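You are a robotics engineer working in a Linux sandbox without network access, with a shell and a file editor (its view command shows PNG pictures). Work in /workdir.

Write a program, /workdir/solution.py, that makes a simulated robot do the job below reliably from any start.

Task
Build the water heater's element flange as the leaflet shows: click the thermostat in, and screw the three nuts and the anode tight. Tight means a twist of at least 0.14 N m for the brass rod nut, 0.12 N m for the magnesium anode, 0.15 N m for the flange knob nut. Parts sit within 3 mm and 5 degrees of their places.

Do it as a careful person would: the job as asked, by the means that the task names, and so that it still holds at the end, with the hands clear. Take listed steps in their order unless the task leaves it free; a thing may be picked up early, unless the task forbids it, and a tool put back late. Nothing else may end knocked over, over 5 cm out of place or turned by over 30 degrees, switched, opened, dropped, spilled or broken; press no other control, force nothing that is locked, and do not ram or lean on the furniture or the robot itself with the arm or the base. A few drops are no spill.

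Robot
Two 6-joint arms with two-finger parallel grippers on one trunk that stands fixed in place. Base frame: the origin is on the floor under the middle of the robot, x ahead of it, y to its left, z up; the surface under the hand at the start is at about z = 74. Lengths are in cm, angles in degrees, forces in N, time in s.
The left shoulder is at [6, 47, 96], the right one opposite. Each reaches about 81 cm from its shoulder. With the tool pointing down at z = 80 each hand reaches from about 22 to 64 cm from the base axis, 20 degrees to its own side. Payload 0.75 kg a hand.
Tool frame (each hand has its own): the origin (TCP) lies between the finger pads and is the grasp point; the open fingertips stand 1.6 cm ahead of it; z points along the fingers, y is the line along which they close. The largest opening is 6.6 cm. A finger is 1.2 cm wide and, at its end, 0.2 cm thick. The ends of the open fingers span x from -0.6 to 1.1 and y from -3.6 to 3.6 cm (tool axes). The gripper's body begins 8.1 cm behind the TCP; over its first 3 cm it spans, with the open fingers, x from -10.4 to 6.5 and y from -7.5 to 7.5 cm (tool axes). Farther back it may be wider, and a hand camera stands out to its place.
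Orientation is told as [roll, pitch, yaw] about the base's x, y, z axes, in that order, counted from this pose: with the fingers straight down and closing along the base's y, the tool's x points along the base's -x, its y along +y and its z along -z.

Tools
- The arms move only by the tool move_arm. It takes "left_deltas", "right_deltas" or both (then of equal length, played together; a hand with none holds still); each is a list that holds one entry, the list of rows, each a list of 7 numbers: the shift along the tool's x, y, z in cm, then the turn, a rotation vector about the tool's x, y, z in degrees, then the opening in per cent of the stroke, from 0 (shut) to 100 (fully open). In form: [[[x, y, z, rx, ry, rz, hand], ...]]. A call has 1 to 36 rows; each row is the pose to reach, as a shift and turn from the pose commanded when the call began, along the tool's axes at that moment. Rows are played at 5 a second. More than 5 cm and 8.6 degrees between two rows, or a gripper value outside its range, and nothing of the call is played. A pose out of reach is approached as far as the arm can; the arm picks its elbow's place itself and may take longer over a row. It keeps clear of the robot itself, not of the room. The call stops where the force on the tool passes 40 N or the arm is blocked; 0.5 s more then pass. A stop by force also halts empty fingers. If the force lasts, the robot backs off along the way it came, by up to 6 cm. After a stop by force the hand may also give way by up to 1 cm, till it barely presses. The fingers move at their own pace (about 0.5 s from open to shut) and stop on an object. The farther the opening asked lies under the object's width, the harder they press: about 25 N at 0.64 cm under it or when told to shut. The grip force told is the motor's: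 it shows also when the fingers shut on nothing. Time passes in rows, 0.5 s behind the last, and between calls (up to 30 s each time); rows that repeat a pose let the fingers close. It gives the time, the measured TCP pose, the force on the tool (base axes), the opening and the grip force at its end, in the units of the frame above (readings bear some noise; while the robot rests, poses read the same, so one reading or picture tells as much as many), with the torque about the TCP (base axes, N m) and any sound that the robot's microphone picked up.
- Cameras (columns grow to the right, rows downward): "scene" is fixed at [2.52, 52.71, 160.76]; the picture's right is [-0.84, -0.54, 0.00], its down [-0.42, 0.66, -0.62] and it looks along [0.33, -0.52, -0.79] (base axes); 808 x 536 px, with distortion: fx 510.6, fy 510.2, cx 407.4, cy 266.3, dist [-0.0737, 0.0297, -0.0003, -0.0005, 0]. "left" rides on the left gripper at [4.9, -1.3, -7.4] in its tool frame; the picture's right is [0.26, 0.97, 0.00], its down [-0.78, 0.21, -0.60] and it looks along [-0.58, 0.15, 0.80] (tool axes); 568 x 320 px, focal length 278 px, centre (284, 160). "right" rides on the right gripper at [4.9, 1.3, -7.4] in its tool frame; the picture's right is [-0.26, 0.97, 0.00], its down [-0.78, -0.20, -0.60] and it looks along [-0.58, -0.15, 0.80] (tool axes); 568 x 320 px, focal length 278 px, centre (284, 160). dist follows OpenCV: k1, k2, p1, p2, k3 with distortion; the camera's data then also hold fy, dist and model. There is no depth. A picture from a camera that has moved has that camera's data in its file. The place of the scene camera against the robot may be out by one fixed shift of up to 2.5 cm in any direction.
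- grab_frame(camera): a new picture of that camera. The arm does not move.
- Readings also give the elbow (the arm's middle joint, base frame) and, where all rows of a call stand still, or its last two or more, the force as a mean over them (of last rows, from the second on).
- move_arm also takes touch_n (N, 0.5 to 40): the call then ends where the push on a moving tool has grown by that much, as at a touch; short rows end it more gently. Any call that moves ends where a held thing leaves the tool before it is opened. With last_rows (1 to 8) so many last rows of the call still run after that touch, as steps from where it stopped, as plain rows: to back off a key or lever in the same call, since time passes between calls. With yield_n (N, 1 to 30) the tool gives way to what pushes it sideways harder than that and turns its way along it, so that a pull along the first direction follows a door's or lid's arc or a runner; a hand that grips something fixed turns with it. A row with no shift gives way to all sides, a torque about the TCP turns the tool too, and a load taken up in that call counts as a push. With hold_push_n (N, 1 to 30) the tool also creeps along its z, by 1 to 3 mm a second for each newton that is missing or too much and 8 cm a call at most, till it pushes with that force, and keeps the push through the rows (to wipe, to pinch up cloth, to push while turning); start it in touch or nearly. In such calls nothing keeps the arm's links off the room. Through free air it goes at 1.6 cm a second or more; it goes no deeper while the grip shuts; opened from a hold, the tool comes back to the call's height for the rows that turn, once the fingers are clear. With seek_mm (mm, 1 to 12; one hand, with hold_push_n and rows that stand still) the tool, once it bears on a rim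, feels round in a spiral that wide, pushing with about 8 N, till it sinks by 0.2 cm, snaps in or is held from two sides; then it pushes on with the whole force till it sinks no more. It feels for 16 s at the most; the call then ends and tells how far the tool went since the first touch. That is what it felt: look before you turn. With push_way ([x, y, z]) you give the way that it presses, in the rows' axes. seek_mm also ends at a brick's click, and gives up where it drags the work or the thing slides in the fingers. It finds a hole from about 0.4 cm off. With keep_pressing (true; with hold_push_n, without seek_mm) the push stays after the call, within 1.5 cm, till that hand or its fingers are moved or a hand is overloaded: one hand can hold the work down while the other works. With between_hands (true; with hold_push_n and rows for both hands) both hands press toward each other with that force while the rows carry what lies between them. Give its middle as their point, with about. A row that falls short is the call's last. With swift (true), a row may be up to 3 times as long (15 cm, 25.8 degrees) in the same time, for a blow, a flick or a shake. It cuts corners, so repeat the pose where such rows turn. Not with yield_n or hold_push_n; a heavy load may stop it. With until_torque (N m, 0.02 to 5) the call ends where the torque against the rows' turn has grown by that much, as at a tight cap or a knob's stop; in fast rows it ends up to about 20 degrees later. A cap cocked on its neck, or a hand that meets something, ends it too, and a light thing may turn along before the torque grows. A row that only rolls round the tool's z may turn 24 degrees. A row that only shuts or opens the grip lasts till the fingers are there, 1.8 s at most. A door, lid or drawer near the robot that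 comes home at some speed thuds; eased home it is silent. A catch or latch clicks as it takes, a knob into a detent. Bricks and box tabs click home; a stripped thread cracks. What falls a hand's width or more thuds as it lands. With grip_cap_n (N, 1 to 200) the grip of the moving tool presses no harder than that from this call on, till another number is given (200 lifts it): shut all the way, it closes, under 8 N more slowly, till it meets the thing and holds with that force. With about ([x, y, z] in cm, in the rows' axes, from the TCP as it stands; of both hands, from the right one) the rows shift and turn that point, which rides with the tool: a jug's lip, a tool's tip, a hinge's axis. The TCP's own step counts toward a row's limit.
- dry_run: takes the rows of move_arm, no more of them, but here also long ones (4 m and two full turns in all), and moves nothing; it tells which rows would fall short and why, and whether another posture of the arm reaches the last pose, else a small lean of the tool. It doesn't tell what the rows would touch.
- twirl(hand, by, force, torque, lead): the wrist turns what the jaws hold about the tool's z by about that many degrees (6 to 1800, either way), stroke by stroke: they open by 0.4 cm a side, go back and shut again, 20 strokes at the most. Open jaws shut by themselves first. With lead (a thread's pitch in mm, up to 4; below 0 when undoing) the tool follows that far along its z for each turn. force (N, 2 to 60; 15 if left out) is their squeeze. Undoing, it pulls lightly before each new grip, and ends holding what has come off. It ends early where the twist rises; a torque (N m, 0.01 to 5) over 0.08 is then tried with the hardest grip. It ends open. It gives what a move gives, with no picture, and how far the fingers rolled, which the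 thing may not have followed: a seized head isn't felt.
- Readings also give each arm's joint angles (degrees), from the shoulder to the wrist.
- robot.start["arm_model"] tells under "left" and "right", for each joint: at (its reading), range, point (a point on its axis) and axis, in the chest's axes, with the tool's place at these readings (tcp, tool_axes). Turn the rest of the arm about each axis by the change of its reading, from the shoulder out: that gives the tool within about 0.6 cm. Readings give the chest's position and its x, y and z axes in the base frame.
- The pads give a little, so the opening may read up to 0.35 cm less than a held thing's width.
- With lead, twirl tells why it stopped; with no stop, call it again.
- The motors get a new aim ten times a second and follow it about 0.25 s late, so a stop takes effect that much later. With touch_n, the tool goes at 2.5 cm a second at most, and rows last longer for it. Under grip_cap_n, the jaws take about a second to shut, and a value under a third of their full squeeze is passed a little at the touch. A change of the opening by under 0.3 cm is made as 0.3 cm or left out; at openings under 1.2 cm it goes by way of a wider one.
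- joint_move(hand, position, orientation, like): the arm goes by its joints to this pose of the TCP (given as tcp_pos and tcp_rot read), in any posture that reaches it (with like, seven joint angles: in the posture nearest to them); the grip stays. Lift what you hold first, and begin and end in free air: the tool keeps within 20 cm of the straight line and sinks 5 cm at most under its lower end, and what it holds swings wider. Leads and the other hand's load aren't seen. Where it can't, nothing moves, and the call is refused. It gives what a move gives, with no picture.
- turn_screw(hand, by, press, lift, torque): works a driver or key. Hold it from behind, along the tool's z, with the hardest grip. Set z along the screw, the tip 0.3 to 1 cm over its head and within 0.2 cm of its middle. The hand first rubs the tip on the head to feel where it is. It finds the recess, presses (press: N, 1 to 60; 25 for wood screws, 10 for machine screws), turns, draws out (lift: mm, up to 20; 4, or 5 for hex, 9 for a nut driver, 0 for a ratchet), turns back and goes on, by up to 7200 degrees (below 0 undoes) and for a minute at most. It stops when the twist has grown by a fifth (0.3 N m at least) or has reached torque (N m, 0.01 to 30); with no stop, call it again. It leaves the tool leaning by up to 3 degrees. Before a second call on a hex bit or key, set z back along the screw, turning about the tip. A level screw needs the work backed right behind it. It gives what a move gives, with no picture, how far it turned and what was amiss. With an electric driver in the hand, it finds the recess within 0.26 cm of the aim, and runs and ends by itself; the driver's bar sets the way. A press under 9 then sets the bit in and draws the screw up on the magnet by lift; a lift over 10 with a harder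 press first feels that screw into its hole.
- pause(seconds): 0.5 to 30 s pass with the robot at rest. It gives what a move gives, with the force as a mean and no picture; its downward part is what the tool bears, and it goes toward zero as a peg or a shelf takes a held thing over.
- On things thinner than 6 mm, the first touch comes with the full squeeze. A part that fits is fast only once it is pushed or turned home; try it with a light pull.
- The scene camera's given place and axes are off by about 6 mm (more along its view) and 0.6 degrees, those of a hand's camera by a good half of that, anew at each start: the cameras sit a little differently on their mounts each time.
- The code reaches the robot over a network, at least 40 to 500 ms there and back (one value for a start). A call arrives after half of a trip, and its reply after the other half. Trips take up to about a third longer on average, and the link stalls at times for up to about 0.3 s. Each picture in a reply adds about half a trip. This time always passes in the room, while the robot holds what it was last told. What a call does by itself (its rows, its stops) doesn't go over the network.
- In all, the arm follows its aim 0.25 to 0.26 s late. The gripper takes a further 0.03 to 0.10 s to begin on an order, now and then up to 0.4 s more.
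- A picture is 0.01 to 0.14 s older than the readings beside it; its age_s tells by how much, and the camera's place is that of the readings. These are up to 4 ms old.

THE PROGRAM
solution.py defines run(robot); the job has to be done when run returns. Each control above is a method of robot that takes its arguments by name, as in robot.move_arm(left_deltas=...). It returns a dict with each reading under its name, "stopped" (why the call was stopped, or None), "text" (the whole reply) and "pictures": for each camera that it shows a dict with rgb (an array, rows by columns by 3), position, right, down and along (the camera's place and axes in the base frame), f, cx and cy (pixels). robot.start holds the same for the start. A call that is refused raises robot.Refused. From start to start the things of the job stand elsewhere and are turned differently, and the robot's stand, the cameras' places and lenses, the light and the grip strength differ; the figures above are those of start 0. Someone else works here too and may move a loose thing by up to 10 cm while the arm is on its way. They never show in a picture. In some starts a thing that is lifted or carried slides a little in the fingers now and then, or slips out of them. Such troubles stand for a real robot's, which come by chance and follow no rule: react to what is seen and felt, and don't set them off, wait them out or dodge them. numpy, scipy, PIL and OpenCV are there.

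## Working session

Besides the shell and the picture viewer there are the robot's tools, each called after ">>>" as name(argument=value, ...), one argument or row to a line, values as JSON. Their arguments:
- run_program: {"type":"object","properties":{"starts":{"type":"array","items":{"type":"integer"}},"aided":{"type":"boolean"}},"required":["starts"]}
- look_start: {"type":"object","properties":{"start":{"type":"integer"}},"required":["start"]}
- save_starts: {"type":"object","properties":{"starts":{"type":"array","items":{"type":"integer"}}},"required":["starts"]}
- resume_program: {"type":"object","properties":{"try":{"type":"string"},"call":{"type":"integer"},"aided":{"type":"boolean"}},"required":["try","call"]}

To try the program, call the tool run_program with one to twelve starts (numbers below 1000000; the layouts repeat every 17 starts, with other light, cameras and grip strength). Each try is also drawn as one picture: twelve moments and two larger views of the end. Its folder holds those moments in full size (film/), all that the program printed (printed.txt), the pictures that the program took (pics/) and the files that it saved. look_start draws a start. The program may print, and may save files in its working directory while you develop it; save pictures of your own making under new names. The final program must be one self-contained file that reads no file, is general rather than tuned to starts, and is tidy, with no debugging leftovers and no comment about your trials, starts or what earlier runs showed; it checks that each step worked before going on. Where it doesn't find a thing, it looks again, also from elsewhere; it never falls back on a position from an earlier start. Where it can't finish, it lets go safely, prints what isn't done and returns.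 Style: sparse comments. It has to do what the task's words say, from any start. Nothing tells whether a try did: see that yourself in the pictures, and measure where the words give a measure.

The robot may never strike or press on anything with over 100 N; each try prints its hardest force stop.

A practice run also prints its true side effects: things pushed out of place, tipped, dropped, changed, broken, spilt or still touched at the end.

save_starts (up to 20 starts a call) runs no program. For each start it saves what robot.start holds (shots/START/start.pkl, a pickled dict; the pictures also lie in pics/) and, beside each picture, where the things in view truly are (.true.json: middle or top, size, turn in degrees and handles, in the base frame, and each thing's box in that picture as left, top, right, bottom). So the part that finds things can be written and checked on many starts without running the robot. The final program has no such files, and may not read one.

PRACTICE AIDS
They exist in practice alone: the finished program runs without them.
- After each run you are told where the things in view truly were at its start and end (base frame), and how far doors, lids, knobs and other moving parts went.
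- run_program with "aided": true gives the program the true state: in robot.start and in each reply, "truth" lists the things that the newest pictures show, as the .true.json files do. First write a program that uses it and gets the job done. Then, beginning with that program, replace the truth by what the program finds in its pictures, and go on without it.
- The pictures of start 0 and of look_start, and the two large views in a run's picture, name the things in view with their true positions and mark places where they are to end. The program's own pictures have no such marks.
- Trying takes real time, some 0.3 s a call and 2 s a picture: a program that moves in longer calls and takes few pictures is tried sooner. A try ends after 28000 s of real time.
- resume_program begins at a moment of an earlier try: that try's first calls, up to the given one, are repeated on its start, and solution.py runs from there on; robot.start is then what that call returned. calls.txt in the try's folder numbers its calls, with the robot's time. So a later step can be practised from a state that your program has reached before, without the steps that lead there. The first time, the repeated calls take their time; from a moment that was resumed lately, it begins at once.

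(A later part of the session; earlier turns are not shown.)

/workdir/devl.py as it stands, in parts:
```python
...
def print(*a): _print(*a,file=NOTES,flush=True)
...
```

View /workdir/runs/049_start168/film.png

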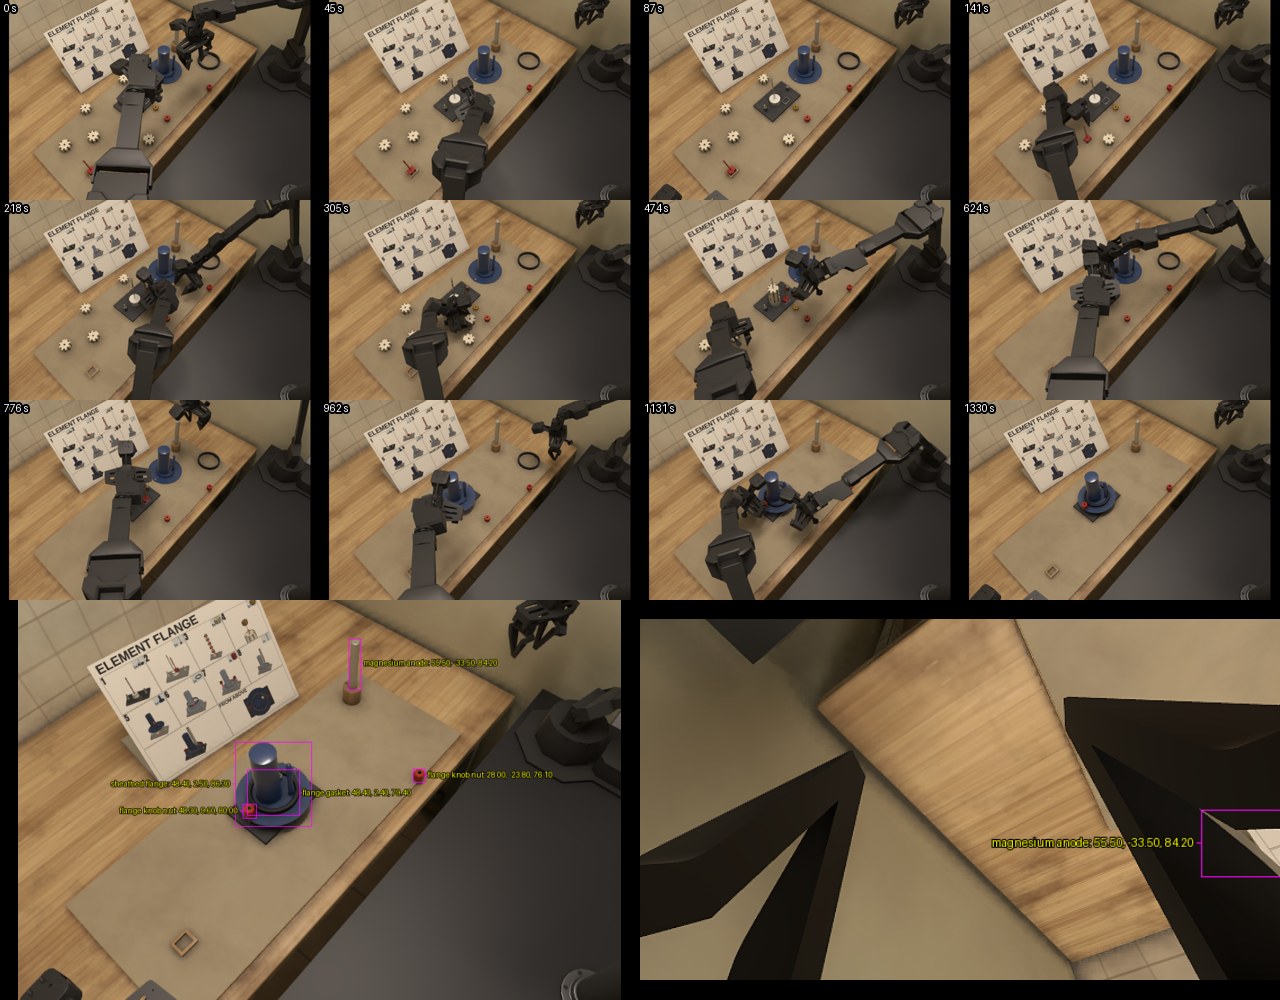

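View /workdir/runs/049_start169/film.png

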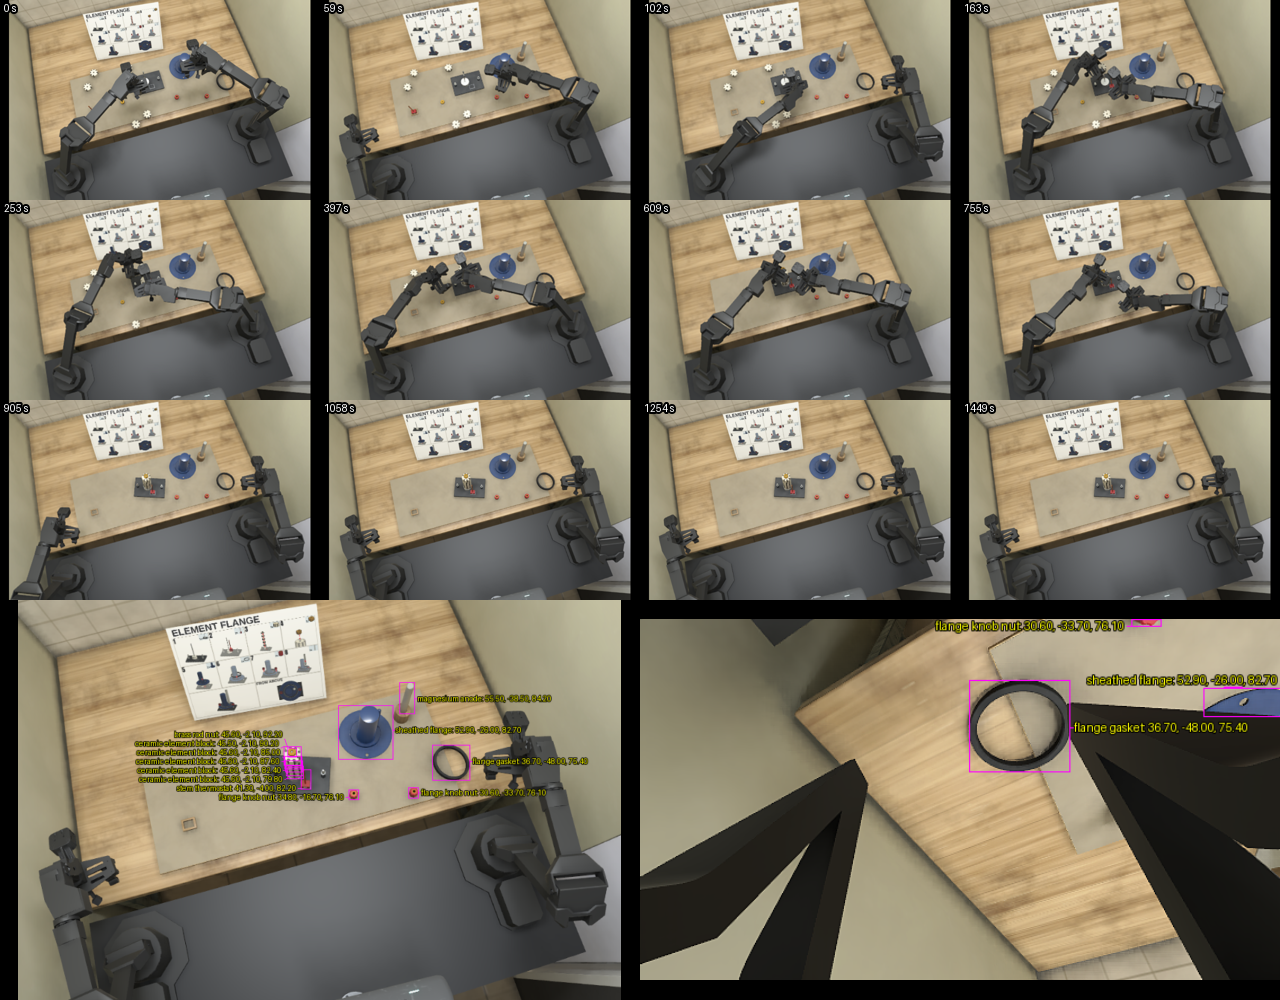

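```bash
cd /workdir && cat > solution.py <<'EOF'
def run(robot):
    print(robot.start["stopped"], robot.start["text"][:1500])
EOF
sed -n 80,92p runs/049_start168/calls.txt | tr '\n' ';'
```

```text
80 168.3 s move_arm;81 169.2 s move_arm;82 170.4 s move_arm;83 171.3 s move_arm;84 172.5 s move_arm;85 173.6 s move_arm;86 174.7 s joint_move;87 175.6 s move_arm;88 176.8 s move_arm;89 177.9 s move_arm;90 179.0 s joint_move;91 179.9 s move_arm;92 181.1 s move_arm;
```

>>> resume_program(
  try="049_start168",
  call=85,
)

```text
start 168: the program ran to its end; ended at 174 s after 0 calls; force stops 0; side effects: flange stat is still touched; picture: runs/050_start168/film.png
truly, at the start (base frame, cm): ceramic element block middle [31.7, 13.2, 76.2], turned -147.0 degrees; ceramic element block middle [60.9, -1.5, 76.2], turned 123.0 degrees; ceramic element block middle [54.9, 36.9, 76.2], turned 138.0 degrees; ceramic element block middle [61.9, 20.5, 76.2], turned 81.0 degrees; ceramic element block middle [49.3, 26.9, 76.2], turned 82.0 degrees; sheathed flange middle [50.5, -19.0, 82.7], turned -90.0 degrees; flange gasket middle [37.9, -38.0, 75.5], turned 148.0 degrees; stem thermostat middle [39.5, 36.5, 81.1], turned -90.0 degrees; brass rod nut middle [39.7, 0.1, 75.6], turned -4.0 degrees; flange knob nut middle [32.3, 1.1, 76.1], turned -95.0 degrees; flange knob nut middle [28.0, -23.8, 76.1], turned 157.0 degrees; magnesium anode middle [55.5, -33.5, 84.2], turned -90.0 degrees; element carrier middle [48.5, 2.5, 83.8], turned -90.0 degrees; heater flange work board middle [45.5, 2.5, 76.7], turned -90.0 degrees
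truly, at the end (base frame, cm): ceramic element block middle [31.7, 13.2, 76.2], turned -147.0 degrees; ceramic element block middle [60.9, -1.5, 76.2], turned 123.0 degrees; ceramic element block middle [54.9, 36.9, 76.2], turned 138.0 degrees; ceramic element block middle [61.9, 20.5, 76.2], turned 81.0 degrees; ceramic element block middle [49.3, 26.9, 76.2], turned 82.0 degrees; sheathed flange middle [50.5, -19.0, 82.7], turned -90.0 degrees; flange gasket middle [37.9, -38.0, 75.5], turned 148.0 degrees; stem thermostat middle [45.2, 0.7, 84.9], turned -90.0 degrees; brass rod nut middle [39.7, 0.1, 75.6], turned -4.0 degrees; flange knob nut middle [32.3, 1.1, 76.1], turned -95.0 degrees; flange knob nut middle [28.0, -23.8, 76.1], turned 157.0 degrees; magnesium anode middle [55.5, -33.5, 84.2], turned -90.0 degrees; element carrier middle [48.5, 2.5, 83.8], turned -90.0 degrees; heater flange work board middle [45.5, 2.5, 76.7], turned -90.0 degrees; element flange leaflet middle [78.6, -5.8, 87.3], turned -96.0 degrees
None t: 173.6
left_tcp_pos: [44.48, 0.7, 81.66]
left_tcp_rot: [-1.5, -33.9, 2.1]
left_ft_force: [4.5, -8.6, -2.8]
left_moment: [0.13, 0.01, 0.04]
left_opening: 2.47
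left_grasp_force: 31.1
left_joint angles: [59.4, 49.1, 0.0, 66.4, -37.3, 51.8, 81.3]
left_elbow: [19.51, 24.09, 111.09]
right_tcp_pos: [37.3, -11.39, 83.54]
right_tcp_rot: [-5.5, -15.5, 76.6]
right_ft_force: [-1.4, -2.0, 0.5]
right_moment: [-0.05, 0.03, 0.02]
right_opening: 6.61
right_grasp_force: 0.0
right_joint angles: [47.6, 24.6, 0.0, 102.5, 4.4, 36.8, -31.5]
right_elbow: [18.1, -33.79, 120.8]
left joints allow a turn about the tool's z of: [250.0, -90.0]
chest position: [0.0, -0.01, 95.98]
chest axes: [[1.0, 0.0, 0.0], [0.0, 1.0, 0.0], [0.0, 0.0, 1.0]]
```

```bash
cd /workdir && cp tmp/final_v5.py solution.py
```

```text
(no output)
```

```bash
cd /workdir && cmp solution.py tmp/final_v5.py && echo same && python3 -m py_compile solution.py && echo compiles && wc -l solution.py
```

```text
same
compiles
2164 solution.py
```

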